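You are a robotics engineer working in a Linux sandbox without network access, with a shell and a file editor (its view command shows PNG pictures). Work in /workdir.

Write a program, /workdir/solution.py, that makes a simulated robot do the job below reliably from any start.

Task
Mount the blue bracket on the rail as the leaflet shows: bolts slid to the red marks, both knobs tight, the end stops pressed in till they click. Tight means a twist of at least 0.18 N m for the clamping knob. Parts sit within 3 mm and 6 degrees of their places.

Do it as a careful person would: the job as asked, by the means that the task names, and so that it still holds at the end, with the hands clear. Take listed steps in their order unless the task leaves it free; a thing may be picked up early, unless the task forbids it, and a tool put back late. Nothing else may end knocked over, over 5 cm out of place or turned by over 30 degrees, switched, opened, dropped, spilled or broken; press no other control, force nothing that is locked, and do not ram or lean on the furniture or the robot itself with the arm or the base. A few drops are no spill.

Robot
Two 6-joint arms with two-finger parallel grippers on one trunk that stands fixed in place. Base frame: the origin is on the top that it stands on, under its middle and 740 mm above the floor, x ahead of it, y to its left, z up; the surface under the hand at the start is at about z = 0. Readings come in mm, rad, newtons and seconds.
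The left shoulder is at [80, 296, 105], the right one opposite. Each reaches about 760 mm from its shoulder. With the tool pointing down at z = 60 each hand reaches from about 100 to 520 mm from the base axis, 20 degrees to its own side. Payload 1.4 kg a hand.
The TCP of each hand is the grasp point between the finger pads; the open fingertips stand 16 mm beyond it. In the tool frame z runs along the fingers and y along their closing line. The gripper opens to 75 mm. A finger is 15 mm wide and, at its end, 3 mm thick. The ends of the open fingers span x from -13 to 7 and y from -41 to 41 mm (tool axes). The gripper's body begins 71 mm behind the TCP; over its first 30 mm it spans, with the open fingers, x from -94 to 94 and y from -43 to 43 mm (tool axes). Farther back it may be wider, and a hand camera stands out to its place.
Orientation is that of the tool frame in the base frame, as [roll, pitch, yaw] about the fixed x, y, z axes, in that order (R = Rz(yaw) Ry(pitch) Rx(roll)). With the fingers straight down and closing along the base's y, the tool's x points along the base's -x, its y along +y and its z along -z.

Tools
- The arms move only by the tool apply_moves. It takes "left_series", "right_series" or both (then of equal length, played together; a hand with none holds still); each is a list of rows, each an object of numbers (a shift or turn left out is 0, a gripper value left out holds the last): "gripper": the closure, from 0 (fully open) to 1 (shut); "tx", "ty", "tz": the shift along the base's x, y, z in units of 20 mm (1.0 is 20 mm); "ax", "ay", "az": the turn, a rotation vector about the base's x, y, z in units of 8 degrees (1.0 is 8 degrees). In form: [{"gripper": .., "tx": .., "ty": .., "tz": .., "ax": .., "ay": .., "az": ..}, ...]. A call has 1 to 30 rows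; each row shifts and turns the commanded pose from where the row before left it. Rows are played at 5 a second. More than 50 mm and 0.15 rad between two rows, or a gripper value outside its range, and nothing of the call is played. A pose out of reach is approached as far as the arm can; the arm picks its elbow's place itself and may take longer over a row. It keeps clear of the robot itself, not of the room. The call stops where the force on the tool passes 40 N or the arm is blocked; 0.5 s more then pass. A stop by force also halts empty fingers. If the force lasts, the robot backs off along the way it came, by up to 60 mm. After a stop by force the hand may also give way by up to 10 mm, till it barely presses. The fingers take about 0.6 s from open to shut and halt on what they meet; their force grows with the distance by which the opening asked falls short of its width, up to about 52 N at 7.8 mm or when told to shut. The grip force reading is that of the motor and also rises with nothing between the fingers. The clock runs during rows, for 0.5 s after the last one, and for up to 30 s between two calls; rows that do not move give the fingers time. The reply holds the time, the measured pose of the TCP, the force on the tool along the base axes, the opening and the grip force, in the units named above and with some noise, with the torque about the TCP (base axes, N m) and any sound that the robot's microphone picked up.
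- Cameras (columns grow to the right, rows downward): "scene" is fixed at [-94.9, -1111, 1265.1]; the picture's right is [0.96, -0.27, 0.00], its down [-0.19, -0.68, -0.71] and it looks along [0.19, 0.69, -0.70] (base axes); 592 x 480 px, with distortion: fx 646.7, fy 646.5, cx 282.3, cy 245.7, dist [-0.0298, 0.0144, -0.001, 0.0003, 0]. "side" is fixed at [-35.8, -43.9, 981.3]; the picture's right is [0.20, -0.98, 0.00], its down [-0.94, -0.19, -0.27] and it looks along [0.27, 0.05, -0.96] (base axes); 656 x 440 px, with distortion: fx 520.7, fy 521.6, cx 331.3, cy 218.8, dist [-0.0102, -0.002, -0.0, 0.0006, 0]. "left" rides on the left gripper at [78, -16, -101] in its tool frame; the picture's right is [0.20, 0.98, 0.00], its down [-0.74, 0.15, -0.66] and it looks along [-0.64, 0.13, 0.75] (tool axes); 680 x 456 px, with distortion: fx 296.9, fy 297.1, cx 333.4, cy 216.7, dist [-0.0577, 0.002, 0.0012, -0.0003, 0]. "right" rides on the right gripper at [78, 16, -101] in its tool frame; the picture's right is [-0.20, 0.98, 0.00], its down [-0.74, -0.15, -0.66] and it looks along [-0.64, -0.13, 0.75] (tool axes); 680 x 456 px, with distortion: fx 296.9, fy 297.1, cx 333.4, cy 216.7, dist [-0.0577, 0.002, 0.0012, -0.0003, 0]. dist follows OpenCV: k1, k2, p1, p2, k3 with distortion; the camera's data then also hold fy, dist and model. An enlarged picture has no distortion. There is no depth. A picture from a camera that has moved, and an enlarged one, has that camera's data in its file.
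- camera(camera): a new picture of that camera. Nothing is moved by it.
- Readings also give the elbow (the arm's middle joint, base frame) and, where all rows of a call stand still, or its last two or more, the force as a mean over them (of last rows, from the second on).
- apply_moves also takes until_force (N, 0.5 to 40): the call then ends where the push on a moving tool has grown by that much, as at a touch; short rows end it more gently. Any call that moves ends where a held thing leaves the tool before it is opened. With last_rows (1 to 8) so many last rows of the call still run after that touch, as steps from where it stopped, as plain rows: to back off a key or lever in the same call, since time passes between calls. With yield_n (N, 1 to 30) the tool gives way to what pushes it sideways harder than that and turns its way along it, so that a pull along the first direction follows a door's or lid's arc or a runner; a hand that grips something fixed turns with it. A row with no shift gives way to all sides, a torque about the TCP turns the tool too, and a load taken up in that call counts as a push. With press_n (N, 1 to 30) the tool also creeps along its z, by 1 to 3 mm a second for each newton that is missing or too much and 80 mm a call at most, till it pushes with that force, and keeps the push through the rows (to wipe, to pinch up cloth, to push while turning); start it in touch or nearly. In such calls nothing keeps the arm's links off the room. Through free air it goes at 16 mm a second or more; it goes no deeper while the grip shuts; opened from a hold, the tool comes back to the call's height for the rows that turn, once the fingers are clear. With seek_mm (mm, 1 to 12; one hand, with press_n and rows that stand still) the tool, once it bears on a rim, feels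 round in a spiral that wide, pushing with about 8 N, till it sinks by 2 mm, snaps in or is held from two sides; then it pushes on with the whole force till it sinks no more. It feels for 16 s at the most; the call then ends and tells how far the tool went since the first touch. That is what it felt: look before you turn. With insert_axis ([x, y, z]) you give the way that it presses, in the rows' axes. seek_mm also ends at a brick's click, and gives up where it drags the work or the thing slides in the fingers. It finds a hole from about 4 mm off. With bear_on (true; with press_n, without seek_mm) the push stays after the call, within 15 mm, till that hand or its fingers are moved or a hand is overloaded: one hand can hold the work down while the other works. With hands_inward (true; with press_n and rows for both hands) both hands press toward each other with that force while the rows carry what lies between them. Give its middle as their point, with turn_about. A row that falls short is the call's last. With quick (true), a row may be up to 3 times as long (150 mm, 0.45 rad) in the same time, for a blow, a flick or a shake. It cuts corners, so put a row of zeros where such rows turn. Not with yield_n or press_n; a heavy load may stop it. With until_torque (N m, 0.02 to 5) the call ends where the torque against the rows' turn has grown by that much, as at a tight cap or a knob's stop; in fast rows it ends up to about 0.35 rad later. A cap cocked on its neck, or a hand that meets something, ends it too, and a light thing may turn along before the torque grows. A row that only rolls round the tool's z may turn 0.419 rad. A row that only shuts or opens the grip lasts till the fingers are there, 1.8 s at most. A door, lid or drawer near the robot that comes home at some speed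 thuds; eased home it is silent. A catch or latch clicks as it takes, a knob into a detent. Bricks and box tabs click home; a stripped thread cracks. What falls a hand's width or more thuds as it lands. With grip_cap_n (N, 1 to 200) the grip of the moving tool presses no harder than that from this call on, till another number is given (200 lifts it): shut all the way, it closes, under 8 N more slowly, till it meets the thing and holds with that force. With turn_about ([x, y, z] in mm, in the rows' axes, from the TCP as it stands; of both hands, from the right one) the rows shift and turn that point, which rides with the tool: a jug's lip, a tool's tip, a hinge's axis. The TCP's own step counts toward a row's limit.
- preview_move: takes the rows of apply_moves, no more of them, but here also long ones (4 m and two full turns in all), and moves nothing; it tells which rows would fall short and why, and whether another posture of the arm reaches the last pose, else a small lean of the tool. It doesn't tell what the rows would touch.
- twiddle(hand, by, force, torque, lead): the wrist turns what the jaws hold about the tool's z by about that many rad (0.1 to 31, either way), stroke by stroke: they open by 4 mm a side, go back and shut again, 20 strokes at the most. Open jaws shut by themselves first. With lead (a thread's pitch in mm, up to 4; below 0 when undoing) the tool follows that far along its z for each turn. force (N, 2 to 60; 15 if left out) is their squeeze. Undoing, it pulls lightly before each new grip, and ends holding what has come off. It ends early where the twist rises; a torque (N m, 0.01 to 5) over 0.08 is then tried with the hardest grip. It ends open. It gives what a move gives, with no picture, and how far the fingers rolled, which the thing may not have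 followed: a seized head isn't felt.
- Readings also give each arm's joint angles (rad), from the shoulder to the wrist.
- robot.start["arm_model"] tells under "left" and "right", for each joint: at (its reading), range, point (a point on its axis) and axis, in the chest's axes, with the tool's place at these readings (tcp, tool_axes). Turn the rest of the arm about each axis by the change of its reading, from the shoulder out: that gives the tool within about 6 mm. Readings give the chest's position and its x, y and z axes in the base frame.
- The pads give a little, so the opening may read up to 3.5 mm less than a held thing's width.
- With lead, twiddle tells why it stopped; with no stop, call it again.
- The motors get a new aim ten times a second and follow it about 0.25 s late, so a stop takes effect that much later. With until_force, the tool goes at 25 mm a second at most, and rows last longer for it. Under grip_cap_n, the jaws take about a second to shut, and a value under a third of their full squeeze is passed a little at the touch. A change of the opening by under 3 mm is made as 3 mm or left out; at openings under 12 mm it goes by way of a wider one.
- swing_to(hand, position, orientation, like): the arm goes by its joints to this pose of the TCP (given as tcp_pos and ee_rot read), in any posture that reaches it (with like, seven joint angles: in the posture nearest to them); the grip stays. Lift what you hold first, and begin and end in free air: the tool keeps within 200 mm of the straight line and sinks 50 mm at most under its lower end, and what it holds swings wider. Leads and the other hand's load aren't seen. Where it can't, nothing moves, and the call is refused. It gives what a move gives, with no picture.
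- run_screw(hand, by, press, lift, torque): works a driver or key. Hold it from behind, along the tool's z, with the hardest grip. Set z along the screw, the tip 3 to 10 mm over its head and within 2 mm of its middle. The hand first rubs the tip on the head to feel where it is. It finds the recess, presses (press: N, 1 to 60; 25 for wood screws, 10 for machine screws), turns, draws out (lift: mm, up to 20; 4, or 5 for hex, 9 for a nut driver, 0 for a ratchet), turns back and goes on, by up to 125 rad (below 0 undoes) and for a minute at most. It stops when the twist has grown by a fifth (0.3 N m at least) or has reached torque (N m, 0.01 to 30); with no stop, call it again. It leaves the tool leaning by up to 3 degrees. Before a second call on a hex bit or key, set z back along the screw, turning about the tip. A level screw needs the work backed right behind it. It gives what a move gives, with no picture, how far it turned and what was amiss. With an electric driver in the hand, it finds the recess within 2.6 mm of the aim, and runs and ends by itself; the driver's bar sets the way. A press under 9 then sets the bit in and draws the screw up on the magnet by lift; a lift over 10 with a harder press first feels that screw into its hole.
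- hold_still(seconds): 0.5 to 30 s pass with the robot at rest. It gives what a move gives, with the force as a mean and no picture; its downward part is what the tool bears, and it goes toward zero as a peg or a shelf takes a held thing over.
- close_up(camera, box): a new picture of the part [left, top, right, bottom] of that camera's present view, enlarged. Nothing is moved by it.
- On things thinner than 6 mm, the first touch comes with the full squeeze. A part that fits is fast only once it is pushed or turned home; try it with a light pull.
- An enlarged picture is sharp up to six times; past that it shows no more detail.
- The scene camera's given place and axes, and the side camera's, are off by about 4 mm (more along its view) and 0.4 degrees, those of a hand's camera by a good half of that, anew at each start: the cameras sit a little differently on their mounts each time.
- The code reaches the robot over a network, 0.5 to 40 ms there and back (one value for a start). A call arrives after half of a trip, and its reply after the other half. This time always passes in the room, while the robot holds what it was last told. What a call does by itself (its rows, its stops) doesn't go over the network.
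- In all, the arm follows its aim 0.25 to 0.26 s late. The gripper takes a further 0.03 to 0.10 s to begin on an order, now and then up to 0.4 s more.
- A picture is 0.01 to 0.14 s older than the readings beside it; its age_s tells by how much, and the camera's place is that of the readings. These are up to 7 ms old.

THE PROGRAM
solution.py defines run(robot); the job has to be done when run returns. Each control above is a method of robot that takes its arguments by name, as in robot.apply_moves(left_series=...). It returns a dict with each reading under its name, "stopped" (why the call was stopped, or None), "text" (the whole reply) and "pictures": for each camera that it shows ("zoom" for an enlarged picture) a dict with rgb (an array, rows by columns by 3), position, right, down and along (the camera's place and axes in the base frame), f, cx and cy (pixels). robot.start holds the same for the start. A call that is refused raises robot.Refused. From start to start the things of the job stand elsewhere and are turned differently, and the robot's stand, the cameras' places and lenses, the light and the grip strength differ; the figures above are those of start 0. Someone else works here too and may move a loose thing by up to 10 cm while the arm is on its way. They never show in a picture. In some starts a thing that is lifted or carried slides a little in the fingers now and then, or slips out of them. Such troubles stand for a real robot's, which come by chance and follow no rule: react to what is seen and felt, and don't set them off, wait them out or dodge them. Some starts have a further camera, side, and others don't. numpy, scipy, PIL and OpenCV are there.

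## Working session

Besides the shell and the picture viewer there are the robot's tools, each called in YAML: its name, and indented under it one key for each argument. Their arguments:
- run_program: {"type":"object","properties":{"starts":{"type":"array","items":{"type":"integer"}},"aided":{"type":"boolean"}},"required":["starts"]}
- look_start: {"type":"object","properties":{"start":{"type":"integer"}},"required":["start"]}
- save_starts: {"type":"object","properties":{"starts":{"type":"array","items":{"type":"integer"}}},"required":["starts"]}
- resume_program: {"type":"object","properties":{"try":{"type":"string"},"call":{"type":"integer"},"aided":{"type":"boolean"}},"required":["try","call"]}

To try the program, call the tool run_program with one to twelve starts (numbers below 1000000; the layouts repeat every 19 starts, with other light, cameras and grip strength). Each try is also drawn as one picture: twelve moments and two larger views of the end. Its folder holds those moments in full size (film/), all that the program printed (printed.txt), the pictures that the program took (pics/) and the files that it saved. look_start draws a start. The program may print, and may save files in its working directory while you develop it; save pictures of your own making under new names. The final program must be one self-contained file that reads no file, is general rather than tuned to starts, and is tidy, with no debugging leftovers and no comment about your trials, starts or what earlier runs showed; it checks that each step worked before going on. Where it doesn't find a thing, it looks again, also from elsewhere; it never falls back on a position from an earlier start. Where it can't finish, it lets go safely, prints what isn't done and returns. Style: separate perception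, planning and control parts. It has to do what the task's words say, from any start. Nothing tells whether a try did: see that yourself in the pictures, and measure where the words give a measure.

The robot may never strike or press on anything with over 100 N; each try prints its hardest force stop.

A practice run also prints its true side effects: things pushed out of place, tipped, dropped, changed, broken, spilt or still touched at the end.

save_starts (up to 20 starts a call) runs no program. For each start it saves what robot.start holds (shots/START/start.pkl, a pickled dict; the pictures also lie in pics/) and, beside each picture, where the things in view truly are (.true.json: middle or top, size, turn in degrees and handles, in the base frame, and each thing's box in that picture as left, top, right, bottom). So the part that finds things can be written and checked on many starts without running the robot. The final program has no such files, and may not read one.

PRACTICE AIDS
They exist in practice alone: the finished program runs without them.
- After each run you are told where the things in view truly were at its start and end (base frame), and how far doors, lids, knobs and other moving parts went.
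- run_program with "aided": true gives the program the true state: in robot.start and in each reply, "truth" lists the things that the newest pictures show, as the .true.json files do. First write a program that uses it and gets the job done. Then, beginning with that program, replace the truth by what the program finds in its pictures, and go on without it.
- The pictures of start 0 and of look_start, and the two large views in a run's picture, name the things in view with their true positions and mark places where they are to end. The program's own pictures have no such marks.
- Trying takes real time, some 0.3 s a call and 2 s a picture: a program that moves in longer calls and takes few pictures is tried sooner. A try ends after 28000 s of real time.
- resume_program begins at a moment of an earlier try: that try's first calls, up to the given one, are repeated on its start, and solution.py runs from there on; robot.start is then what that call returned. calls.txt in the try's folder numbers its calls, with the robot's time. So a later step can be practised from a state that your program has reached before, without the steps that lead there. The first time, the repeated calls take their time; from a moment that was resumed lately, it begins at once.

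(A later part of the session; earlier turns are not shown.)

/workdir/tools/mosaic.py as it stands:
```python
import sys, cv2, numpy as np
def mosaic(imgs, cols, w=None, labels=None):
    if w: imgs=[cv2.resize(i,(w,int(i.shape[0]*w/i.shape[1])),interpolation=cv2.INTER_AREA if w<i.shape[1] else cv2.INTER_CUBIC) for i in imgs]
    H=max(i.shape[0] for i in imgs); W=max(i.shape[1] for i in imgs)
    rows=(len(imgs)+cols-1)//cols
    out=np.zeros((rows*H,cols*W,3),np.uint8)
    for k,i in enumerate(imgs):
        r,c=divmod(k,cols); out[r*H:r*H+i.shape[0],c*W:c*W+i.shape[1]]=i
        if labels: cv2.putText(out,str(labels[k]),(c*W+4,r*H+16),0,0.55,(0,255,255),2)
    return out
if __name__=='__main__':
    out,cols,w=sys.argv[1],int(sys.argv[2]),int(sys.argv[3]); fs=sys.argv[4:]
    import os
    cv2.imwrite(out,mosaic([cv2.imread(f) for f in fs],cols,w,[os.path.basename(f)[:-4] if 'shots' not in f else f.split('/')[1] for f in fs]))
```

```bash
cd /workdir && cat src/f_survey.py && cat src/b_shapes.py
```

```text
# =============================================================================
# THE JOB
# =============================================================================

LOOKOUTS = [(x, s * y) for s in (1, -1)
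            for x, y in ((170, 70), (320, 70), (320, 230), (190, 230), (190, 390), (320, 390))]
FAR_LOOKOUTS = [(x, s * y) for s in (1, -1)
                for x, y in ((90, 130), (250, 0), (410, 150), (420, 330), (280, 520), (120, 520))]


def around(point, radius):
    return np.asarray(point) + radius * np.vstack([np.eye(3), -np.eye(3)])


class Surveyor:
    """Uses the hands' cameras to calibrate the arms and to keep the scene up to date."""

    def __init__(self, robot):
        self.arms = [Arm(robot, side) for side in ("left", "right")]
        self.scene, self.active = Scene(self.arms), None
        self.setbacks = 0   # since the job last got on; each makes the hands look from somewhere else

    def park(self, arm):
        arm.travel(arm.ready(np.sign(arm.base[1]) * 70 * DEG), self.scene.obstacles(arm))

    def use(self, arm):
        """Only one arm is over the table at a time."""
        if self.active not in (None, arm):
            self.park(self.active)
        self.active = arm

    def nearest_arms(self, place):
        """The arms in the order of their fitness to look at a place."""
        return sorted(self.arms, key=lambda arm: length(arm.base[:2] - place[:2]) - 130 * (arm is self.active))

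    def view_from(self, arm, target, distance, least=15.0, rank=0):
        """Bring an arm's camera to see a point; tells whether there was a way."""
        bodies, screens = self.scene.obstacles(arm), self.scene.furniture()
        postures = list(arm.viewpoints(np.asarray(target, float), distance, arm.opening, bodies, screens, least))
        for q in postures[min(rank, len(postures) // 2):][:3]:
            way = arm.path(arm.joints, q, arm.opening, bodies)
            if way is not None:
                self.use(arm)
                arm.sweep(way)
                return True
        return False

    def wake(self):
        for arm in self.arms:
            arm.find_fingers()
            arm.sweep([arm.joints, arm.ready(heading(arm.tool[:3, 3] - arm.base))])
            arm.feel_slack()
            self.park(arm)

    def search_rail(self, arm):
        """Look for the rail anywhere on the table; returns the view and the rail's pose."""
        first = [] if self.scene.rail is None else [self.scene.rail[:2, 3]]
        for place in first + sorted([(240, 0)] + LOOKOUTS, key=lambda p: length(np.array(p) - (240, 0))):
            if self.view_from(arm, (*place, 60), 270, least=35):
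                view, others = arm.look(), self.scene.furniture()
                found = locate(RAIL, [view], others, np.r_[place, 0], 170, RAIL_SPREAD, 4, 10)
                if found.score > GOOD:
                    return view, found.pose
        raise Trouble("the rail wasn't found")

    def calibrate_arms(self):
        """See the rail from very different postures and fit the arms' errors to that."""
        scene, sightings = self.scene, []
        for arm in self.arms:
            view, seen = self.search_rail(arm)
            scene.rail = flattened(seen) if scene.rail is None else scene.rail
            bodies, target = scene.obstacles(arm), transform(scene.rail, (0, 0, RAIL_TOP + 1))
            postures = [q for distance in (170, 230, 300) for q in
                        arm.viewpoints(target, distance, arm.opening, bodies, scene.standing(), 30)]
            for k, q in enumerate([None] + far_apart(np.array(postures), arm.joints, 8)):
                if q is not None:
                    view, seen = self.rail_from(arm, q)
                if seen is not None:
                    sightings.append((arm, arm.reading, inverse(view.pose) @ seen))
                    if k < 4:
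                        arm.find_fingers()
                    scene.rail, misfit = calibrate(self.arms, sightings, scene.rail)
        log("calibrated", misfit, len(sightings), [arm.offsets * 1000 for arm in self.arms], [arm.slack * 1000 for arm in self.arms])
        if misfit > 3 or any(sum(by is arm for by, _, _ in sightings) < 6 for arm in self.arms):
            raise Trouble("the arms couldn't be calibrated")

    def rail_from(self, arm, posture):
        """A view of the rail from a posture and the rail's pose in it, if it is seen."""
        try:
            arm.travel(posture, self.scene.obstacles(arm))
        except Trouble:
            return None, None
        view, others, rail = arm.look(), self.scene.furniture(), self.scene.rail
        found = sight(RAIL, rail, [view], others, (10, 10, 10, 0.04, 0.04, 0.04), reach=12)
        if found.score < 0.8:
            anew = locate(RAIL, [view], others, rail[:3, 3], 60, RAIL_SPREAD, 4, 10)
            found = best_of([found, anew])
        return view, found.pose if found.score > GOOD else None

    def check_rail(self):
        """See that the rail is still where it was, and find it anew if not."""
        scene, arm = self.scene, self.active
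        if self.view_from(arm, transform(scene.rail, (0, 0, RAIL_TOP)), 230):
            found = sight(RAIL, scene.rail, [arm.look()], scene.on_rail(), (6, 6, 3, 0.01, 0.01, 0.04), reach=10)
            seen = flattened(found.pose if found.score > GOOD else self.search_rail(arm)[1])
            if pose_gap(RAIL, seen, scene.rail) > 3:
                scene.rail = seen

    def find_leaflet(self):
        for arm, y in itertools.product(self.nearest_arms(np.zeros(2)), (0, 150, -150)):
            self.use(arm)
            arm.travel(arm.ready(heading(np.array([450, y, 0]) - arm.base)), self.scene.obstacles(arm))
            view, others = arm.look(), self.scene.standing()
            _, T = next(coarse_poses(LEAFLET_FOOT, [view], [view.hidden(others)], np.array([450, y, 0.0]), 250))[0]
            found = sight(LEAFLET, T, [view], others, (15, 15, 2, 0.01, 0.01, 0.05), reach=15)
            if found.support > 0.3:
                self.scene.leaflet = Thing(LEAFLET, found.pose)
                return

    def missing(self, kind):
        held = [arm.held for arm in self.arms if arm.held]
        known = [part.kind for part in self.scene.loose + held] + [k for k, _ in self.scene.mounted]
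        return kind.count - known.count(kind)

    def find_things(self):
        views = []
        for places, rank in ((sorted(LOOKOUTS, key=lambda place: place[1] > 0), 0), (LOOKOUTS[::-1], 12)):
            if len(self.scene.boards) < len(BOARDS):
                views += filter(None, [self.scan(place, rank=rank) for place in places])
                self.find_boards(views)
        for kind in PARTS:
            if self.missing(kind):
                self.search(kind, self.active.tool[:3, 3])

    def search(self, kind, near):
        """Look for a missing part: where it was last, then all over, then from nearer and from other sides."""
        missing = self.missing(kind)
        places = [*LOOKOUTS, *FAR_LOOKOUTS, self.scene.rail[:2, 3]]
        places = [near[:2]] + sorted(places, key=lambda place: length(place - near[:2]))
        for distance, rank, place in [(290, 0, place) for place in places] + [(210, 12, place) for place in places]:
            self.scan(place, distance, rank + 5 * (self.setbacks // 2), (BOARD_TOP, SLOT_FLOOR, RAIL_TOP + 2))
            if self.missing(kind) < missing:
                return

    def scan(self, place, distance=290, rank=0, levels=(BOARD_TOP,)):
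        """Look at a stretch of table for missing parts that lie at about these levels; returns the view."""
        target = np.r_[place, 20.0]
        for arm in self.nearest_arms(target):
            if self.view_from(arm, target, distance, rank=rank):
                view = arm.look()
                self.note_bare(view)
                for kind, level in itertools.product(PARTS, levels):
                    if self.missing(kind):
                        self.spot(arm, view, kind, level)
                return view
        return None

    def note_bare(self, view):
        """Remember where the table is seen to be bare, but for what is known to come and go."""
        scene = self.scene
        bare = (view.colours[WOOD] > 0.5) & (cv2.blur(view.colours[BROWN], (7, 7)) < 0.45)
        bare = np.float32(bare & ~view.hidden(scene.standing(scene.boards + scene.loose)))
        scene.bare |= (sample(bare, view.project(CELLS), 0) > 0.9) & (length(CELLS - view.eye) < 550)

    def spot(self, arm, view, kind, level):
        """Take a close look at each unexplained patch that might be a missing part of this kind."""
        scene, looked = self.scene, []
        hidden = view.hidden(scene.standing(scene.boards), kind.colour, level + 8, 4)
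        hidden |= grown(view.silhouette(scene.furniture()), 14)
        for place in patches(kind, view, hidden, level + 8):
            looked += [part.centre for part in scene.loose if part.kind is kind]
            new = all(length((place - other)[:2]) > kind.shape.radius for other in looked)
            likely = abs(max(scene.level(place), BOARD_TOP) - level) < 10 and self.within_reach(place)
            if self.missing(kind) and new and likely and length(place - view.eye) < 420:
                looked.append(place)
                found = self.inspect(arm, kind, place, level if level > BOARD_TOP else np.mean(kind.heights))
                if found is not None:
                    scene.loose.append(Thing(kind, found))

    def within_reach(self, place):
        return place[0] > 20 and min(length((place - arm.base)[:2]) for arm in self.arms) < 520

    def inspect(self, arm, kind, place, level):
        """The pose of a part near a place, from a close-up; None if there is none to be seen."""
        radius, others = kind.shape.radius, self.scene.standing(self.scene.boards)
        view = arm.look(around(place, 1.3 * radius + 12))
        T, score = recognise(kind, view, others, np.r_[place[:2], level], 0.7 * radius + 8)
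        return T if score > CLEAR and view.shows(transform(T, kind.shape.corners)).all() else None

    def find_boards(self, views):
        scene = self.scene
        for _ in BOARDS[len(scene.boards):]:
            others = scene.standing()
            seeds = [(length(place - view.eye), place) for view in views
                     for place in patches(BOARDS[0], view, view.hidden(others), BOARD_TOP, 0.15)[:1]
                     if self.within_reach(place)]
            for _, place in sorted(seeds, key=lambda seed: seed[0])[:4]:
                board = board_near(place, views, others)
                if board:
                    scene.boards.append(board)
                    break


UNKNOWN, MIRROR, DARK, METAL, BLUE, RED, GOLD, BROWN, WOOD = range(9)

# The rail's frame: origin under the middle of its base, x along the slot, the stripe towards -y.
SLOT_END, SLOT_FLOOR, SLOT_ROOF, RAIL_TOP = 90.0, 41.4, 49.75, 54.0
MARK, STOP_PLACE, LANDING = 38.0, 78.0, 104.0
BOARD_TOP, STAND_TOP = 12.0, 21.0
BOLT_HEAD, BOLT_LENGTH, PLATE, WASHER_HEIGHT, KNOB_HEIGHT, TAB = 7.0, 32.0, 4.8, 4.0, 24.0, 7.0
PITCH = 1.5
FULL_OPENING = 75.0


def make_rail():
    solids = [Solid(rounded_box((-124.8, 124.8), (-42.2, 42.2), (0, 14.3), 1.6), DARK),
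              Solid(grid((-110, 110), (-39, -28.8), (13, 14.35)), GOLD)]
    solids += [Solid(grid((s * SLOT_END, s * 115.7), (-22.3, 22.3), (13, SLOT_FLOOR)), DARK) for s in SIDES]
    solids += [Solid(grid((-SLOT_END, SLOT_END), (-22.4, 22.4), (13, SLOT_FLOOR)), METAL)]
    for s in SIDES:
        lip = [(e * x, s * y) for e in SIDES for x, y in ((SLOT_END, 22.4), (SLOT_END, 7.5), (86, 5.5))]
        solids += [Solid(grid((-SLOT_END, SLOT_END), (s * 14.3, s * 22.4), (SLOT_FLOOR - 1, 50)), METAL),
                   Solid(prism(lip, (SLOT_ROOF, RAIL_TOP)), METAL)]
    solids += [Solid(grid((s * MARK - 2, s * MARK + 2), (-22.45, -7.5), (53, RAIL_TOP + 0.05)), RED) for s in SIDES]
    return Shape(solids)


def make_bolt():
    return Shape([Solid(grid((-6.45, 6.45), (-11.9, 11.9), (0, BOLT_HEAD - 0.3)), MIRROR),
                  Solid(lathe([(5, BOLT_HEAD - 1), (5, BOLT_LENGTH - 2), (3.6, BOLT_LENGTH)]), METAL)])


def make_bracket():
    wall = [(s * x, y, z) for s in SIDES for x, z in ((58, 0), (58, 8), (18, 46)) for y in (26.5, 31.6)]
    corner = rings([(3.7, 0)], np.linspace(0, np.pi / 2, 4))[:, :2] + (5.3, 2.2)
    hole = np.vstack([corner * signs for signs in grid(SIDES, SIDES)])
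    return Shape([Solid(grid((-58, 58), (-20, 31.6), (0, PLATE)), BLUE), Solid(wall, BLUE)],
                 [Solid(prism(hole + (s * MARK, 0), (-0.01, PLATE + 0.01))) for s in SIDES])


def make_washer():
    return Shape([Solid(lathe([(11.8, 0), (12.2, 0.4), (12.2, 3.6), (11.8, WASHER_HEIGHT)], 32), GOLD)],
                 [Solid(lathe([(5.3, -0.01), (5.3, WASHER_HEIGHT + 0.01)]))])


def make_knob():
    """A hub under a star of twelve lobes, which is made of two hexagons."""
    lobes = grid(np.arange(6) * 60 * DEG, (-0.03, 0.03)).sum(1)
    profile = [(9.6, 8.5), (16.3, 12.1), (16.3, KNOB_HEIGHT - 0.5)]
    return Shape([Solid(lathe([(9.6, 0), (9.6, 9.5)]), DARK)]
                 + [Solid(rings(profile, lobes + phase * DEG), DARK) for phase in (15, 45)],
                 [Solid(lathe([(5.35, -0.01), (5.35, KNOB_HEIGHT - 0.49)]))])


def make_stop():
    """The origin is under the block, where it bears on the rail; the tab hangs below."""
    tab = np.vstack([grid((-6, 6), (-5.1, 5.1), (1, -4.8)), grid((-6, 6), (-3.9, 3.9), (-TAB,))])
    return Shape([Solid(tab, RED), Solid(rounded_box((-7, 7), (-16, 16), (0, 15), 0.95), RED)])


def make_board(half_length, half_width):
    return Shape([Solid(grid((-half_length, half_length), (-half_width, half_width), (0, BOARD_TOP)), BROWN)])


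def make_leaflet():
    """The leaning sheet with its stand; x runs along its lower edge, y away from its face."""
    return Shape([Solid([(x, y, z) for x in (-210, 210) for y, z in ((0, 0), (153, 265), (193, 0))], METAL)])


def make_leaflet_foot():
    """How the leaflet's lower edge looks: paper with bare wood before and beside it."""
    return Shape([Solid(grid((-240, 240), (-30, 40), (-1, 0)), WOOD),
                  Solid([(x, y, z) for x in (-210, 210) for y, z in ((0, 0), (25, 43), (27, 0))], METAL)])


def make_post():
    pole = np.vstack([lathe([(22, 0)], 12) + end for end in ((0, 0, 60), (-150, 0, 520))])
    return Shape([Solid(lathe([(46, 0), (46, 36)], 12), METAL), Solid(lathe([(32, 0), (32, 78)], 12), DARK),
                  Solid(pole, DARK)])


# A finger in the tool frame, cut by cut: z, its span in x, its inner and outer face in y.
FINGER_CUTS = np.array([
    (16, -1.8, 2.2, 0, 1.6), (14.5, -6.8, 6.2, 0, 2.6), (-2.3, -20.5, 5.4, 0, 5.8),
    (-20, -35, 7.4, 1.1, 9), (-35, -47, 8.5, 1.9, 15), (-48, -61.5, 8.1, 2.6, 20.4),
    (-57, -91, 7, 3, 25), (-70, -91, 7, 2.5, 22)])
FINGERTIP = 16.0


@lru_cache(maxsize=32)
def make_fingers(opening, first=0, last=len(FINGER_CUTS) - 1):
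    solids = []
    for s in SIDES:
        cuts = [grid((x0, x1), s * (opening / 2 + np.array([y0, y1])), (z,))
                for z, x0, x1, y0, y1 in FINGER_CUTS[first:last + 1]]
        solids += [Solid(np.vstack(pair), DARK) for pair in zip(cuts, cuts[1:])]
    return Shape(solids)


PALM = Shape([Solid(grid((-94, 12), (-48, 48), (-62, -95)), DARK)])


@dataclass(eq=False)
class Kind:
    name: str
    shape: Shape
    colour: int
    folds: int = 1             # how many turns about z leave it the same
    rests: tuple = ((X, 0),)   # the ways it lies on a flat top, as an axis and degrees of tilt
    heights: tuple = (0.0,)    # of what it may lie on
    count: int = 1
    firm: int = 1              # in how many of the first rests it may be set down
    twins: tuple = ()          # turns that leave most of its outline the same
    faint: float = 0.0         # how much lower its sightings score than those of other things

    def alike(self):
        """The turns that leave it the same."""
        return turn(Z, np.arange(self.folds) * 2 * np.pi / self.folds)

    def resting(self, rest, yaw, place):
        """Its pose when it lies in that way with its middle over a point of a top."""
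        T = turn(Z, yaw) @ turn(rest[0], rest[1] * DEG)
        centre, lowest = transform(T, self.shape.centre), transform(T, self.shape.corners)[:, 2].min()
        return moved(T, np.asarray(place) - (centre[0], centre[1], lowest))


LEVELS = (0.0, BOARD_TOP)
RAIL = Kind("rail", make_rail(), DARK)
BOLT = Kind("bolt", make_bolt(), METAL, 2, ((X, 0), (Y, 93.7), (X, 106.7)), LEVELS, 2, 3)
BRACKET = Kind("bracket", make_bracket(), BLUE, 1, ((X, 0), (X, -90), (X, 134.7)), LEVELS)
WASHER = Kind("washer", make_washer(), GOLD, 24, ((X, 0),), LEVELS + (STAND_TOP,), 2)
KNOB = Kind("knob", make_knob(), DARK, 12, ((X, 0), (X, 90), (X, 64), (X, 180)), LEVELS, 2, 2, faint=0.1)
STOP = Kind("end stop", make_stop(), RED, 2, ((X, 0), (Y, 90), (X, 90), (X, 31), (X, 180)), (0.0, 13.0), 2, 3,
            tuple(turn(Y, np.array([90, 180, 270]) * DEG, 7.5 * Z)))
PARTS = (BOLT, BRACKET, WASHER, KNOB, STOP)
BOARDS = (Kind("bolt board", make_board(100, 60), BROWN, 2), Kind("bracket board", make_board(105, 65), BROWN, 2))
LEAFLET = Kind("leaflet", make_leaflet(), METAL)
LEAFLET_FOOT = Kind("leaflet's foot", make_leaflet_foot(), METAL)
POST = Kind("post", make_post(), DARK)
FOOT = Kind("arm's foot", Shape([Solid(lathe([(62, 0), (62, 190)], 10), DARK),
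                                 Solid(grid((-48, 48), (-110, 110), (0, 8)), DARK)]), DARK)
PARKED_ARM = Shape([Solid(lathe([(95, 100), (95, 430)], 10), DARK)])


@dataclass(eq=False)
class Thing:
    kind: Kind
    pose: np.ndarray

    @property
    def body(self):
        return self.kind.shape, self.pose

    @property
    def centre(self):
        return transform(self.pose, self.kind.shape.centre)

    @property
    def bottom(self):
        return transform(self.pose, self.kind.shape.corners)[:, 2].min()
```

```bash
cd /workdir && cat dev/driver.py dev/harness.py && cat dev/why.py && ls runs/032_start58/pics/*zoom.png | sed 's/.*\///' | sort -n | tail -60 | tr '\n' ' '
```

```text
import sys; sys.path.insert(0,'/workdir/dev')
from harness import *
def run(robot):
    drive(robot)
"""dev only: logs calls, fits and state"""
import os; os.environ['OMP_NUM_THREADS']=os.environ['OPENBLAS_NUM_THREADS']='1'
import glob,sys,pickle,time,traceback,shutil; sys.path[:0]=['/workdir/build']
import core
from core import np,cv2
cv2.setNumThreads(1); np.set_printoptions(precision=1,suppress=True,linewidth=200)
class Spy:
    def __init__(s,robot,n0=0):
        s.r=robot; s.start=robot.start; s.Refused=robot.Refused; s.n=n0; s.clock=0; s.calls=[]; s.f=open('dev.log','w',buffering=1); s.t0=time.time(); s.fits=[]; s.truth=robot.start.get('truth')
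    def log(s,*a): print('[%d %.0fs/%.0f]'%(s.n,s.clock,time.time()-s.t0),*a,file=s.f)
    def __getattr__(s,name):
        fn=getattr(s.r,name)
        def call(**k):
            r=fn(**k); s.n+=1; s.clock=r.get('clock',s.clock); s.truth=r.get('truth',s.truth)
            s.calls.append((s.n,name,k,{a:b for a,b in r.items() if a not in('pictures','truth')}))
            extra=[l for l in r['text'].split('\n') if not l.startswith(('left_','right_','clock','chest','left joints','right joints','left mean','right mean')) and 'times; it has' not in l and l.strip()]
            if name not in('camera','close_up') and(r['stopped'] or extra): s.log('  !',name,r['stopped'],' | '.join(extra)[:400])
            return r
        return call
    def __getstate__(s): return {}
    def __setstate__(s,d): pass
NAMES={id(v.shape):k for k,v in vars(core).items() if isinstance(v,core.Kind)}
NAMES.update({id(b.shape):'BOARD%d'%i for i,b in enumerate(core.BOARDS)})
def install(spy):
    core.log=spy.log
    look=core.Arm.look
    def look2(self,*a,**k):
        v=look(self,*a,**k); v.n=spy.n; spy.fits.append(('view',spy.n,self.side,v.pose,self.wood,self.opening,self.tool,self.reading)); return v
    core.Arm.look=look2
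    depth=[0]
    def wrap(name):
        fn=getattr(core,name)
        def w(*a,**k):
            depth[0]+=1; t=time.process_time()
            try: r=fn(*a,**k)
            finally: depth[0]-=1
            if depth[0]==0:
                shape=a[0] if name=='fit' else a[0].shape; views=a[1] if name=='locate' else [a[2]] if name=='settled' else a[2]; others=a[2] if name=='locate' else a[3]
                nm=NAMES.get(id(shape),'FINGERS')
                spy.fits.append(('fit',[v.n for v in views],name,nm,r.pose,r.support,r.colouring,r.strain,[(NAMES.get(id(s)),T) for s,T in others]))
                spy.log('   ',name,nm,'pic',views[0].n,'sup %.2f col %.2f strain %.1f score %.2f'%(r.support,r.colouring,r.strain,r.score),core.transform(r.pose,shape.centre),'tilt %.1f'%(core.angle_between(r.pose[:3,2],core.Z)/core.DEG),'%.1fs'%(time.process_time()-t))
            return r
        setattr(core,name,w)
    for n in('fit','sight','locate','settled'): wrap(n)
class P(pickle.Pickler):
    def persistent_id(s,o):
        if isinstance(o,Spy): return 'robot'
        for k,v in vars(core).items():
            if v is o and isinstance(o,core.Kind): return k
        for i,b in enumerate(core.BOARDS):
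            if b is o: return 'BOARDS[%d]'%i
def save(obj,f): P(open(f,'wb')).dump(obj)
def restore(f,robot=None):
    class U(pickle.Unpickler):
        def persistent_load(s,k): return robot if k=='robot' else eval(k,vars(core))
    return U(open(f,'rb')).load()
def finish(spy): pickle.dump((spy.calls,spy.fits),open('spy.pkl','wb'))
def drive(robot,resume=None,body=None,most=9):
    """resume=(run dir name, call)"""
    spy=Spy(robot,resume[1] if resume else 0); install(spy)
    def mark(job): save(job,'step%d.pkl'%spy.n); spy.log('STEP',[(k.name,e) for k,e in job.undone()][:1],'troubled' if job.troubled else '')
    core.mark=mark; core.print=lambda *a:None; core.MOST_TROUBLES=most
    try:
        job=restore(glob.glob('/workdir/runs/%s*/step%d.pkl'%resume)[0],spy) if resume else core.Job(spy)
        if body: body(job,spy)
        else:
            job.work(); job.stand_clear(); save(job,'end.pkl'); spy.log('END undone',[(k.name,e) for k,e in job.undone()]); print('undone',[(k.name,e) for k,e in job.undone()])
    except Exception: spy.log(traceback.format_exc()); print('CRASH')
    finally: finish(spy)
"""why.py RUN call KIND: explains the plan for the loose parts of a kind"""
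import sys; sys.path.insert(0,'/workdir/dev')
from show import *
core.log=lambda *a:None
job=restore('/workdir/runs/%s/step%s.pkl'%(sys.argv[1],sys.argv[2])); kind=getattr(core,sys.argv[3]); sc,arms=job.scene,job.arms
ends=[e for k,e in job.undone() if k is kind]
print('rail',sc.rail[:2,3],heading(sc.rail[:3,0])/DEG,'ends',ends,'boards',[(b.pose[:2,3],round(heading(b.pose[:3,0])/DEG)) for b in sc.boards],'leaflet',sc.leaflet.pose[:2,3],round(heading(sc.leaflet.pose[:3,0])/DEG))
for part in [p for p in sc.loose+job.lost if p.kind is kind]:
    print('part',part.centre,'bottom %.1f'%part.bottom,'z',part.pose[:3,2],'x',part.pose[:3,0])
    part.pose,floor=sc.grounded(part)
    for arm in arms:
        b=sc.obstacles(arm,[part]); c,t=pick_costs(arm,kind,part.pose,floor,b); c0,_=pick_costs(arm,kind,part.pose,floor,[]); g=GRASPS[kind]
        goal=[route_costs(arm,kind,sc.rail@route_of(kind,e),g.tools,g.widths,b).min(0) for e in ends]
        print('  ',arm.side,'picks',np.isfinite(c).sum(),'of',np.isfinite(c0).sum(),'w/o bodies; min %.1f'%c.min(),'goal',[(int(np.isfinite(x).sum()),round(float(x.min()),1)) for x in goal],'post as read',arm.post_as_read()[1][:3,3])
    print('   spots',[s[:2].tolist() for s in free_spots(sc,part)])
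    t0=time.time()
    try: t=plan_transfer(sc,part,ends); print('   plan',t.arm.side,'%.1f'%t.cost,t.end,None if t.relay is None else t.relay[:3,3],'%.1fs'%(time.time()-t0))
    except Trouble as e: print('  ',e)
1144_zoom.png 1159_zoom.png 1174_zoom.png 1189_zoom.png 1206_zoom.png 1214_zoom.png 1219_zoom.png 1228_zoom.png 1232_zoom.png 1238_zoom.png 1245_zoom.png 1251_zoom.png 1255_zoom.png 1259_zoom.png 1269_zoom.png 1286_zoom.png 1289_zoom.png 1305_zoom.png 1308_zoom.png 1311_zoom.png 1315_zoom.png 1331_zoom.png 1334_zoom.png 1337_zoom.png 1340_zoom.png 1356_zoom.png 1370_zoom.png 1384_zoom.png 1398_zoom.png 1411_zoom.png 1425_zoom.png 1438_zoom.png 1441_zoom.png 1458_zoom.png 1461_zoom.png 1478_zoom.png 1481_zoom.png 1498_zoom.png 1502_zoom.png 1505_zoom.png 1521_zoom.png 1535_zoom.png 1548_zoom.png 1562_zoom.png 1566_zoom.png 1569_zoom.png 1585_zoom.png 1599_zoom.png 1612_zoom.png 1615_zoom.png 1632_zoom.png 1636_zoom.png 1639_zoom.png 1656_zoom.png 1669_zoom.png 1682_zoom.png 1685_zoom.png 1688_zoom.png 1704_zoom.png 1707_zoom.png 
```

```bash
cd /workdir && P=runs/032_start58/pics && python tools/mosaic.py tmp/m58.png 5 300 $(for n in 1232 1238 1245 1251 1255 1259 1269 1286 1289 1305 1308 1311 1315 1331 1334 1337 1340 1356 1370 1384; do echo $P/${n}_zoom.png; done) && sed -n 1195,1300p runs/032_start58/calls.txt | awk '{printf "%s:%s:%s ", $1,$2,$4}'
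```

```text
1195:1915.2:apply_moves 1196:1916.1:apply_moves 1197:1917.0:apply_moves 1198:1918.0:apply_moves 1199:1918.9:apply_moves 1200:1920.5:apply_moves 1201:1923.6:apply_moves 1202:1923.6:camera 1203:1923.8:close_up 1204:1924.9:apply_moves 1205:1927.7:apply_moves 1206:1929.8:apply_moves 1207:1931.6:apply_moves 1208:1933.3:apply_moves 1209:1935.0:apply_moves 1210:1936.8:apply_moves 1211:1938.5:apply_moves 1212:1940.3:apply_moves 1213:1941.8:apply_moves 1214:1945.4:apply_moves 1215:1945.4:camera 1216:1952.2:apply_moves 1217:1954.9:apply_moves 1218:1958.3:apply_moves 1219:1958.3:camera 1220:1958.4:close_up 1221:1972.6:apply_moves 1222:1976.8:apply_moves 1223:1976.8:close_up 1224:1980.9:apply_moves 1225:1983.7:apply_moves 1226:1986.4:apply_moves 1227:1988.6:apply_moves 1228:1990.3:apply_moves 1229:1992.1:apply_moves 1230:1993.8:apply_moves 1231:1995.5:apply_moves 1232:1997.3:apply_moves 1233:1999.0:apply_moves 1234:2000.6:apply_moves 1235:2004.3:apply_moves 1236:2004.4:camera 1237:2007.9:apply_moves 1238:2007.9:camera 1239:2008.0:close_up 1240:2011.7:apply_moves 1241:2011.8:camera 1242:2011.8:close_up 1243:2015.5:apply_moves 1244:2015.5:camera 1245:2015.7:close_up 1246:2028.4:apply_moves 1247:2033.0:apply_moves 1248:2033.0:close_up 1249:2037.1:apply_moves 1250:2039.9:apply_moves 1251:2042.6:apply_moves 1252:2044.8:apply_moves 1253:2046.5:apply_moves 1254:2048.2:apply_moves 1255:2050.0:apply_moves 1256:2051.7:apply_moves 1257:2053.5:apply_moves 1258:2055.2:apply_moves 1259:2056.8:apply_moves 1260:2060.6:apply_moves 1261:2060.6:camera 1262:2064.1:apply_moves 1263:2064.1:camera 1264:2064.2:close_up 1265:2068.3:apply_moves 1266:2068.4:camera 1267:2068.5:close_up 1268:2072.3:apply_moves 1269:2072.3:camera 1270:2072.4:close_up 1271:2087.2:apply_moves 1272:2091.6:apply_moves 1273:2091.7:close_up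 1274:2095.7:apply_moves 1275:2098.4:apply_moves 1276:2101.2:apply_moves 1277:2103.3:apply_moves 1278:2105.0:apply_moves 1279:2106.8:apply_moves 1280:2108.5:apply_moves 1281:2110.2:apply_moves 1282:2112.0:apply_moves 1283:2113.7:apply_moves 1284:2115.3:apply_moves 1285:2119.1:apply_moves 1286:2119.1:camera 1287:2123.0:apply_moves 1288:2123.0:camera 1289:2123.1:close_up 1290:2126.4:apply_moves 1291:2128.2:apply_moves 1292:2129.9:apply_moves 1293:2131.7:apply_moves 1294:2133.4:apply_moves 1295:2135.2:apply_moves 1296:2136.9:apply_moves 1297:2138.4:apply_moves 1298:2142.4:apply_moves 1299:2142.5:camera 1300:2146.4:apply_moves 
```

View /workdir/tmp/m58.png

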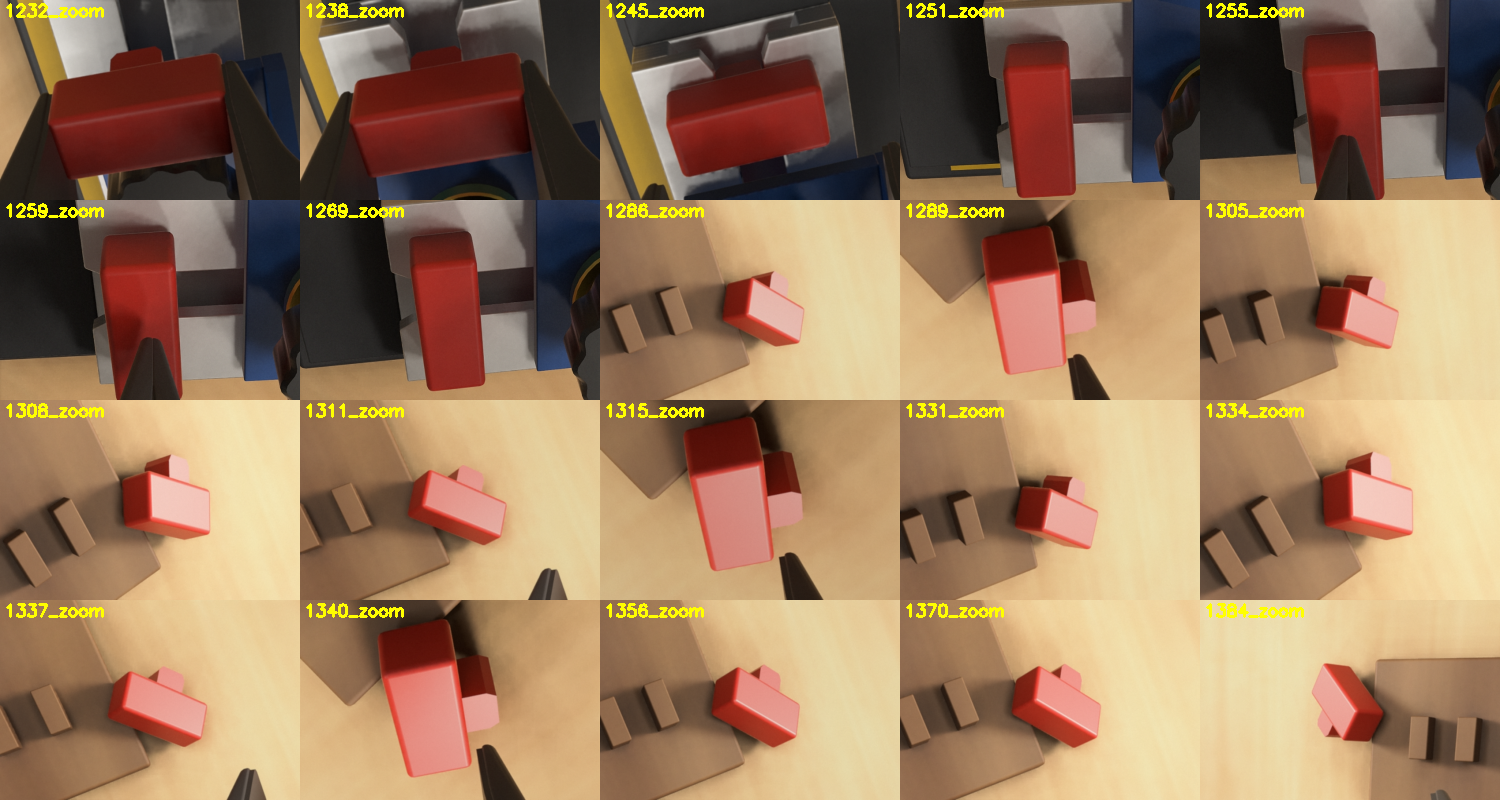

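```bash
cd /workdir && cat src/e_control.py && cat dev/show.py | head -60 && ls runs/030_start39 | tr '\n' ' '
```

```text
# =============================================================================
# CONTROL: moving the soft arms exactly, gripping, and taking pictures
# =============================================================================

ROW_NAMES = ("tx", "ty", "tz", "ax", "ay", "az")
ROW_UNITS = np.repeat([20.0, 8 * DEG], 3)
DITHER = np.array([1, 1, -1, 1, -1, 1])
SHOULDER = np.eye(6)[1]
SAFE_HEIGHT = 150.0
SLACK = np.array([7, 20, 17, 15, 15, 13]) / 1000   # how far arms of this kind typically trail


class Arm(ArmModel):
    """One arm with its gripper and camera.

    Friction lets each joint trail its command by some slack, so moves lead by that slack
    and the command is then taken back to the middle, where the joint stays put.
    """

    def __init__(self, robot, side):
        self.robot, self.side, self.lens = robot, side, robot.start["pictures"][side]
        super().__init__(Chain(robot.start, side), np.eye(4))
        self.note(robot.start)
        self.mount, self.mount_support = inverse(self.tool) @ stated_pose(self.lens), 0.15
        self.wood = wood_chroma(self.lens)
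        self.command, self.slack = self.reading, SLACK
        self.sag = self.empty_sag = np.zeros(6)
        self.held, self.width = None, 0.0   # the part in the fingers, posed in the tool frame, and its width
        self.shut, self.clicks = False, 0

    def note(self, reply):
        R = Rotation.from_euler("xyz", reply[f"{self.side}_ee_rot"]).as_matrix()
        self.reading = self.nominal.inverse(pose(R, reply[f"{self.side}_tcp_pos"]))
        self.opening = float(reply[f"{self.side}_width"])
        self.wrench = np.r_[reply[f"{self.side}_wrist_force"], reply[f"{self.side}_ft_torque"]]

    def load(self):
        """The bodies that the hand holds."""
        return [(self.held.kind.shape, self.tool @ self.held.pose)] if self.held else []

    def grips(self, width):
        return max(width - 4.5, 1.0) < self.opening < width + 2.5

    def ask(self, control, **arguments):
        try:
            return getattr(self.robot, control)(**arguments)
        except self.robot.Refused as refusal:
            self.command = self.reading
            raise Trouble(f"the robot refused {control}: {refusal}") from refusal

    def send(self, rows, **until):
        """Play rows; tells whether the stop that was asked for has ended them."""
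        for first in range(0, len(rows), 30):
            reply = self.ask("apply_moves", **{f"{self.side}_series": rows[first:first + 30]}, **until)
            self.note(reply)
            self.clicks += any(sound in str(reply.get("heard")) for sound in ("snap", "click"))
            if reply["stopped"] or "out of reach" in reply["text"]:
                self.command, self.sag = self.reading, np.zeros(6)
                if until and "asked" in str(reply["stopped"]):
                    return True
                raise Trouble(f"the {self.side} arm stopped: {reply['stopped'] or 'out of reach'}")
        return False

    def play(self, commands, **until):
        """Send these joint commands, one a row; steps too long for a row are split."""
        if not np.isfinite(commands).all():
            raise Trouble(f"the way is out of the {self.side} arm's reach")
        commands = np.clip(commands, *(self.nominal.limits + (0.01, -0.01)).T)
        poses, rows = self.nominal.forward(np.vstack([self.command, commands])), []
        for twist in difference(poses[1:], poses[:-1]):
            parts = int(max(length(twist[:3]) / 48, length(twist[3:]) / 0.145)) + 1
            rows += [dict(zip(ROW_NAMES, map(float, twist / parts / ROW_UNITS)))] * parts
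        self.command = np.array(commands[-1])
        return self.send(rows, **until)

    def resting(self, q):
        """The command under which the joints stay at these true angles without pushing either way."""
        return q - self.offsets - self.sag

    def leading(self, path):
        """Commands that make the joints follow a path of true angles in spite of their friction."""
        link, lead, commands = self.joints, np.zeros(6), []
        for q in path:
            moving = ~(abs(q - link) < 0.001)
            lead = np.where(moving, np.sign(q - link) * self.slack, lead)
            if not commands:
                commands.append(link + lead)
            link = np.where(moving, q, link)
            commands.append(link + lead)
        return list(self.resting(np.array(commands)))

    def follow(self, path):
        commands = self.leading(path)
        self.play(commands + [commands[-1]] * 2 + [self.resting(path[-1])])

    def slide(self, *goals, step=8.0):
        """Move the tool straight from pose to pose, by about `step` mm a row."""
        self.follow(np.vstack([self.line(A, B, step) for A, B in zip((self.tool, *goals), goals)]))

    def sunk(self, q, depth):
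        """The posture with the tool so much lower by a turn of the shoulder alone."""
        rate = (self.chain.forward(q) - self.chain.forward(q + 0.01 * SHOULDER))[2, 3] / 0.01
        return q + np.multiply.outer(depth, SHOULDER) / rate

    def lower(self, depth, step=2.5):
        """Sink by the shoulder alone; friction holds the other joints, so the tool doesn't stray."""
        path = self.sunk(self.joints, np.linspace(0, depth, 2 + int(abs(depth) / step)))
        rest = np.where(SHOULDER, self.resting(path), self.command)
        commands = list(rest + np.sign(depth) * self.slack * SHOULDER)
        self.play(commands + [commands[-1]] * 2 + [rest[-1]])

    def rise(self):
        self.lower(-RAISE, 5)

    def press(self):
        """Push down with the fingertips, ever harder and with a straight wrist, until something clicks."""
        start, clicks, trim = self.joints, self.clicks, np.zeros(6)
        levers = self.levers(start)
        for force in np.linspace(6, HARDEST_PUSH, 9):
            lead = force * levers / STIFFNESS + np.clip(levers / 30, -1, 1) * self.slack
            self.play(np.linspace(self.command, self.resting(start) + lead + trim, 3)[1:])
            trim -= 0.8 * WRIST * (self.joints - start)
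            log("press", force, (self.joints - start) * 1000, trim * 1000, self.wrench[:3])
            if self.clicks > clicks:
                break
        self.play(np.linspace(self.command, self.resting(start), 6)[1:])

    def relax(self):
        """Stop pushing on anything."""
        self.play([self.resting(self.joints)])

    def reach(self, q, tolerance=0.5, tries=6):
        """Go exactly to a posture close by: come to it from one side, again and again, and learn the sag."""
        ramp = [-self.slack - 0.012] * 3 + [self.slack - rest for rest in (0.012, 0.009, 0.006, 0.003, 0, 0, 0)]
        for k in range(tries):
            self.play([*self.resting(q + DITHER * ramp), self.resting(q)])
            off = (self.tool - self.chain.forward(q))[:3, 3]
            gain = np.interp(length(off), (0.5, 2.5), (0.4, 0.9))
            self.sag = np.clip(self.sag + gain * (self.joints - q), -0.07, 0.07)
            log("    reach", np.round(off, 2).tolist(), self.sag * 1000)
            if max(length(off[:2]), abs(off[2]) / 2) < tolerance * (1 + 0.1 * k):
                break

    def line_up(self, tool, height, tolerance):
        """Tell whether lowering the tool by `height` would take it to a pose, and correct the arm if not.

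        Without a height the fingers are already beside the work, so the arm isn't rocked.
        """
        q, point = self.sunk(self.chain.inverse(tool), -height), self.held.pose if self.held else shift(z=FINGERTIP)
        if not np.isfinite(q).all():
            raise Trouble(f"the place is out of the {self.side} arm's reach")
        off = difference(self.chain.forward(q) @ point, self.tool @ point)
        log("aim", off * np.repeat([1, 1000], 3))
        if max(length(off[:2]), abs(off[2]) / 2, 30 * length(off[3:])) < tolerance:
            return True
        ways = np.sign(q - self.joints)
        if length(off[:3]) > 5 or not height:
            self.slide(self.chain.forward(q))
        if height:
            self.reach(q, 0.7 * tolerance)
        else:
            self.sag = self.sag + 0.4 * (self.joints - q)
            self.slack = np.clip(self.slack - 0.3 * ways * (self.joints - q), SLACK / 2, 2 * SLACK)
        return False

    def swivel(self, place, grasp, start, end):
        """Take the tool, in a grasp, round the z of a place from one angle to another."""
        if abs(end - start) > 0.1:
            self.follow(self.chain.inverse(place @ turn(Z, spaced(start, end, 0.13)) @ grasp))

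    def sweep(self, corners):
        """Follow the corners of a way through free air, easing in and out."""
        dense = np.vstack([np.linspace(a, b, 20) for a, b in zip(corners, corners[1:])])
        tools = self.chain.forward(dense)
        steps = difference(tools[1:], tools[:-1])
        size = np.r_[0, np.cumsum(np.maximum(length(steps[:, :3]) / 36, length(steps[:, 3:]) / 0.125) + 1e-9)]
        rows = np.arange(int(size[-1]) + 3)
        speed = np.minimum(np.minimum(rows, rows[::-1]) * 0.4 + 0.25, 1)
        at = np.cumsum(speed) / speed.sum() * size[-1]
        self.follow(np.column_stack([np.interp(at, size, column) for column in dense.T]))
        if abs(self.joints - corners[-1]).max() > 0.09:
            raise Trouble(f"the {self.side} arm fell short")

    def travel(self, goal, bodies):
        """Go to a posture by a way that keeps the arm and its load clear of the bodies."""
        load = None if self.held is None else transform(self.held.pose, self.held.kind.shape.corners)
        way = self.path(self.joints, goal, self.opening, bodies, load)
        if way is None:
            raise Trouble(f"no clear way for the {self.side} arm")
        self.sweep(way)

    def feel_slack(self):
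        """Rock all joints past their friction, in free air, to learn its size and the middle."""
        middle, swings, ends = self.command, np.array([0.045, -0.04, 0.05, -0.05, 0.04, -0.045]), []
        for swing in swings:
            self.play(np.linspace(self.command, middle + swing * DITHER, 7)[1:])
            ends.append(self.command - self.reading)
        self.slack = (SLACK + np.clip(DITHER * (np.sign(swings) @ ends) / len(swings), 0, 0.06)) / 2
        self.command, self.sag = self.command - np.mean(ends, 0), np.zeros(6)
        self.follow([self.joints])

    def regain(self):
        """After a mishap the command is in doubt: rise into free air and feel for it there."""
        for _ in range(6):
            if self.tool[2, 3] > SAFE_HEIGHT:
                break
            self.command = self.resting(self.joints)
            self.lower(-30, 5)
        self.follow(np.linspace(self.joints, np.clip(self.joints, *(self.nominal.limits + (0.2, -0.2)).T), 4))
        self.feel_slack()

    def grip(self, opening):
        self.shut = opening == 0
        self.send([{"gripper": float(np.clip(1 - opening / FULL_OPENING, 0, 1))}])

    def look(self, points=None):
        """A view from the hand's camera; an enlarged one if points are given that it has to show."""
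        camera = self.tool @ self.mount
        if points is None:
            picture = self.ask("camera", camera=self.side)["pictures"][self.side]
        else:
            picture = self.ask("close_up", camera=self.side, box=self.frame(camera, points))["pictures"]["zoom"]
        hand = [(make_fingers(round(self.opening, 1)), self.tool), (PALM, self.tool)]
        return View(picture, camera, self.wood, hand)

    def frame(self, camera, points):
        """The box of the camera's picture that holds these points."""
        lens = Lens(self.lens, camera)
        slopes = np.clip((lens.project(points) - lens.middle) / lens.focal, -1.3, 1.3)
        bent = 1 + (0 if self.lens.get("dist") is None else self.lens["dist"][0]) * (slopes ** 2).sum(1, keepdims=True)
        pixels = np.clip(slopes * bent * lens.focal + lens.middle, 0, lens.size)
        half = lens.size * np.clip((np.ptp(pixels, axis=0) / lens.size).max(), 1 / 6, 1) / 2
        middle = np.clip((pixels.min(0) + pixels.max(0)) / 2, half, lens.size - half)
        return [int(v) for v in (*(middle - half), *(middle + half))]

    def find_fingers(self):
        """Correct the camera's place on the hand by where it sees the fingers, if it sees them better."""
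        fingers = make_fingers(round(self.opening, 1), 0, 4)
        view = self.look(transform(self.tool, np.vstack([fingers.corners, [(0, 0, 30)]])))
        view.hand = []
        rest = [(make_fingers(round(self.opening, 1), 4), self.tool)]
        found = fit(fingers, self.tool, [view], rest, (2, 2, 3, 0.002, 0.002, 0.002), view.pose, (24, 14, 8, 4, 3))
        if found.support > self.mount_support:
            self.mount, self.mount_support = inverse(found.pose) @ view.pose, found.support


def calibrate(arms, sightings, rail):
    """Fit each arm's joint offsets, stand and flange to sightings of the rail.

    A sighting holds the arm, its joint readings and the rail's pose in the camera's frame.
    Returns the rail's pose and the typical misfit in mm.
    """
    spreads = np.r_[0.015, 0.015, 0.015, 0.05, 0.04, 0.05, [20] * 3, 0.006, 0.006, 0.002, [1.2] * 3, [0.005] * 3]
    top = shift(z=RAIL_TOP)

    def unpack(x):
        tweaks = x[3:].reshape(len(arms), -1) * spreads
        chains = [arm.nominal.corrected(nudged(arm.nominal.home, tweak[6:12]) @ inverse(arm.nominal.home),
                                        nudged(np.eye(4), tweak[12:])) for arm, tweak in zip(arms, tweaks)]
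        return shift(*x[:2]) @ turn(Z, x[2]), chains, tweaks[:, :6]

    def misfit(x):
        flat, chains, offsets = unpack(x)
        seen, read = [], []
        for arm, chain, offset in zip(arms, chains, offsets):
            read.append((chain.forward(chain.at + offset) - arm.nominal.home)[:3, 3] / 2.5)
            own = [(reading, found) for by, reading, found in sightings if by is arm]
            if own:
                readings, found = map(np.array, zip(*own))
                seen.append(difference(chain.forward(readings + offset) @ arm.mount @ found @ top, flat @ top))
        return np.concatenate([(np.vstack(seen) / np.repeat([0.8, 0.007], 3)).ravel(), *read, x[3:]])

    guess = np.r_[rail[:2, 3], heading(rail[:3, 0]), np.zeros(len(arms) * len(spreads))]
    best = least_squares(misfit, guess, loss="soft_l1", f_scale=2.0, x_scale="jac", ftol=1e-4)
    flat, chains, offsets = unpack(best.x)
    for arm, chain, offset in zip(arms, chains, offsets):
        arm.chain, arm.offsets = chain, offset
    return flat, 0.8 * np.percentile(length(best.fun[:6 * len(sightings)].reshape(-1, 6)[:, :3]), 80)
"""python dev/show.py RUN out.png [pic numbers | kind names]: draws logged fits"""
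import sys,glob,json,os,pickle; sys.path.insert(0,'/workdir/dev')
from harness import *
from core import *
SH={n:(getattr(core,n).shape if hasattr(core,n) else BOARDS[int(n[-1])].shape) for n in NAMES.values()}
@lru_cache(None)
def woodof(d,side): return wood_chroma(dict(rgb=cv2.imread(d+'/pics/000_%s.png'%side)[...,::-1]))
class Run:
    def __init__(s,r):
        s.d=sorted(glob.glob(f'/workdir/runs/{r}*'),key=len)[0]; s.calls,s.fits=pickle.load(open(s.d+'/spy.pkl','rb'))
        files=sorted((f for f in glob.glob(s.d+'/pics/*.png') if not os.path.basename(f).startswith('000_')),key=lambda f:int(os.path.basename(f).split('_')[0]))
        cams=[c[0] for c in s.calls if c[1] in('camera','close_up')]
        s.file=dict(zip(cams[::-1],files[::-1])); s.views={f[1]:f for f in s.fits if f[0]=='view'}
    def pic(s,n):
        f=s.file[n]; c=json.load(open(f[:-4]+'.json')); c['rgb']=cv2.imread(f)[...,::-1].copy(); return c
    def view(s,n):
        _,_,side,P,wood,opening,tool,reading=s.views[n][:8]
        if len(wood)<3: wood=woodof(s.d,side)
        v=View(s.pic(n),P,wood,[(make_fingers(round(opening,1)),tool),(PALM,tool)]); v.n=n; v.tool=tool; v.opening=opening; v.side=side; v.reading=reading; return v
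    def shape(s,nm,n): return SH.get(nm) or make_fingers(round(s.views[n][5],1),0,4)
    def others(s,f): return [(s.shape(a,f[1][0]),T) for a,T in f[8] if a]
def draw(v,items,others=(),im=None,col=(0,255,0),hand=True):
    im=np.clip(v.image,0,255).astype(np.uint8)[...,::-1].copy() if im is None else im
    h=v.hand
    if not hand: v.hand=[]
    for sh,T in items:
        o=Outline(sh,T,v,list(others),3,spacing=3)
        for x,y in np.rint(o.pixels).astype(int): im[y,x]=col
    v.hand=h
    return im
def tile(ims,out,cols=2,w=680):
    ims=[cv2.resize(i,(w,int(w*456/680)),interpolation=cv2.INTER_AREA) for i in ims]
    while len(ims)%cols: ims.append(ims[0]*0)
    cv2.imwrite(out,np.vstack([np.hstack(ims[i:i+cols]) for i in range(0,len(ims),cols)]))
if __name__=='__main__':
    r=Run(sys.argv[1]); sel=sys.argv[3:]; ims=[]
    ns=[n for n in r.views if str(n) in sel or any(f[0]=='fit' and f[1][0]==n and f[3] in sel for f in r.fits)]
    for n in ns:
        v=r.view(n); im=draw(v,v.hand[:1],col=(255,0,255),hand=False); txt=str(n)
        last={}
        for f in r.fits:
            if f[0]=='fit' and f[1][0]==n: 
                if f[3] not in last or f[2]=='settled' or f[5]+0.4*f[6]-0.005*min(f[7],16)>last[f[3]][5]+0.4*last[f[3]][6]-0.005*min(last[f[3]][7],16): last[f[3]]=f
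        for f in last.values():
            im=draw(v,[(r.shape(f[3],n),f[4])],r.others(f),im,hand=f[3]!='FINGERS'); txt+=' %s %.2f/%.2f'%(f[3][:4],f[5],f[6])
        cv2.putText(im,txt,(4,20),0,0.65,(0,255,255),2); ims.append(im)
    c=1 if len(ims)==1 else 2 if len(ims)<=6 else 3 if len(ims)<=12 else 4
    tile(ims,sys.argv[2],c,[680,680,520,420][c-1]); print(ns)
calls.txt dev.log end.pkl film film.png pics printed.txt solution.py spy.pkl step0.pkl step1162.pkl step1191.pkl step120.pkl step1214.pkl step1216.pkl step1240.pkl step1265.pkl step1305.pkl step1331.pkl step1353.pkl step148.pkl step166.pkl step182.pkl step20.pkl step232.pkl step234.pkl step261.pkl step313.pkl step315.pkl step337.pkl step379.pkl step381.pkl step428.pkl step430.pkl step498.pkl step500.pkl step538.pkl step66.pkl step68.pkl step852.pkl step888.pkl 
```

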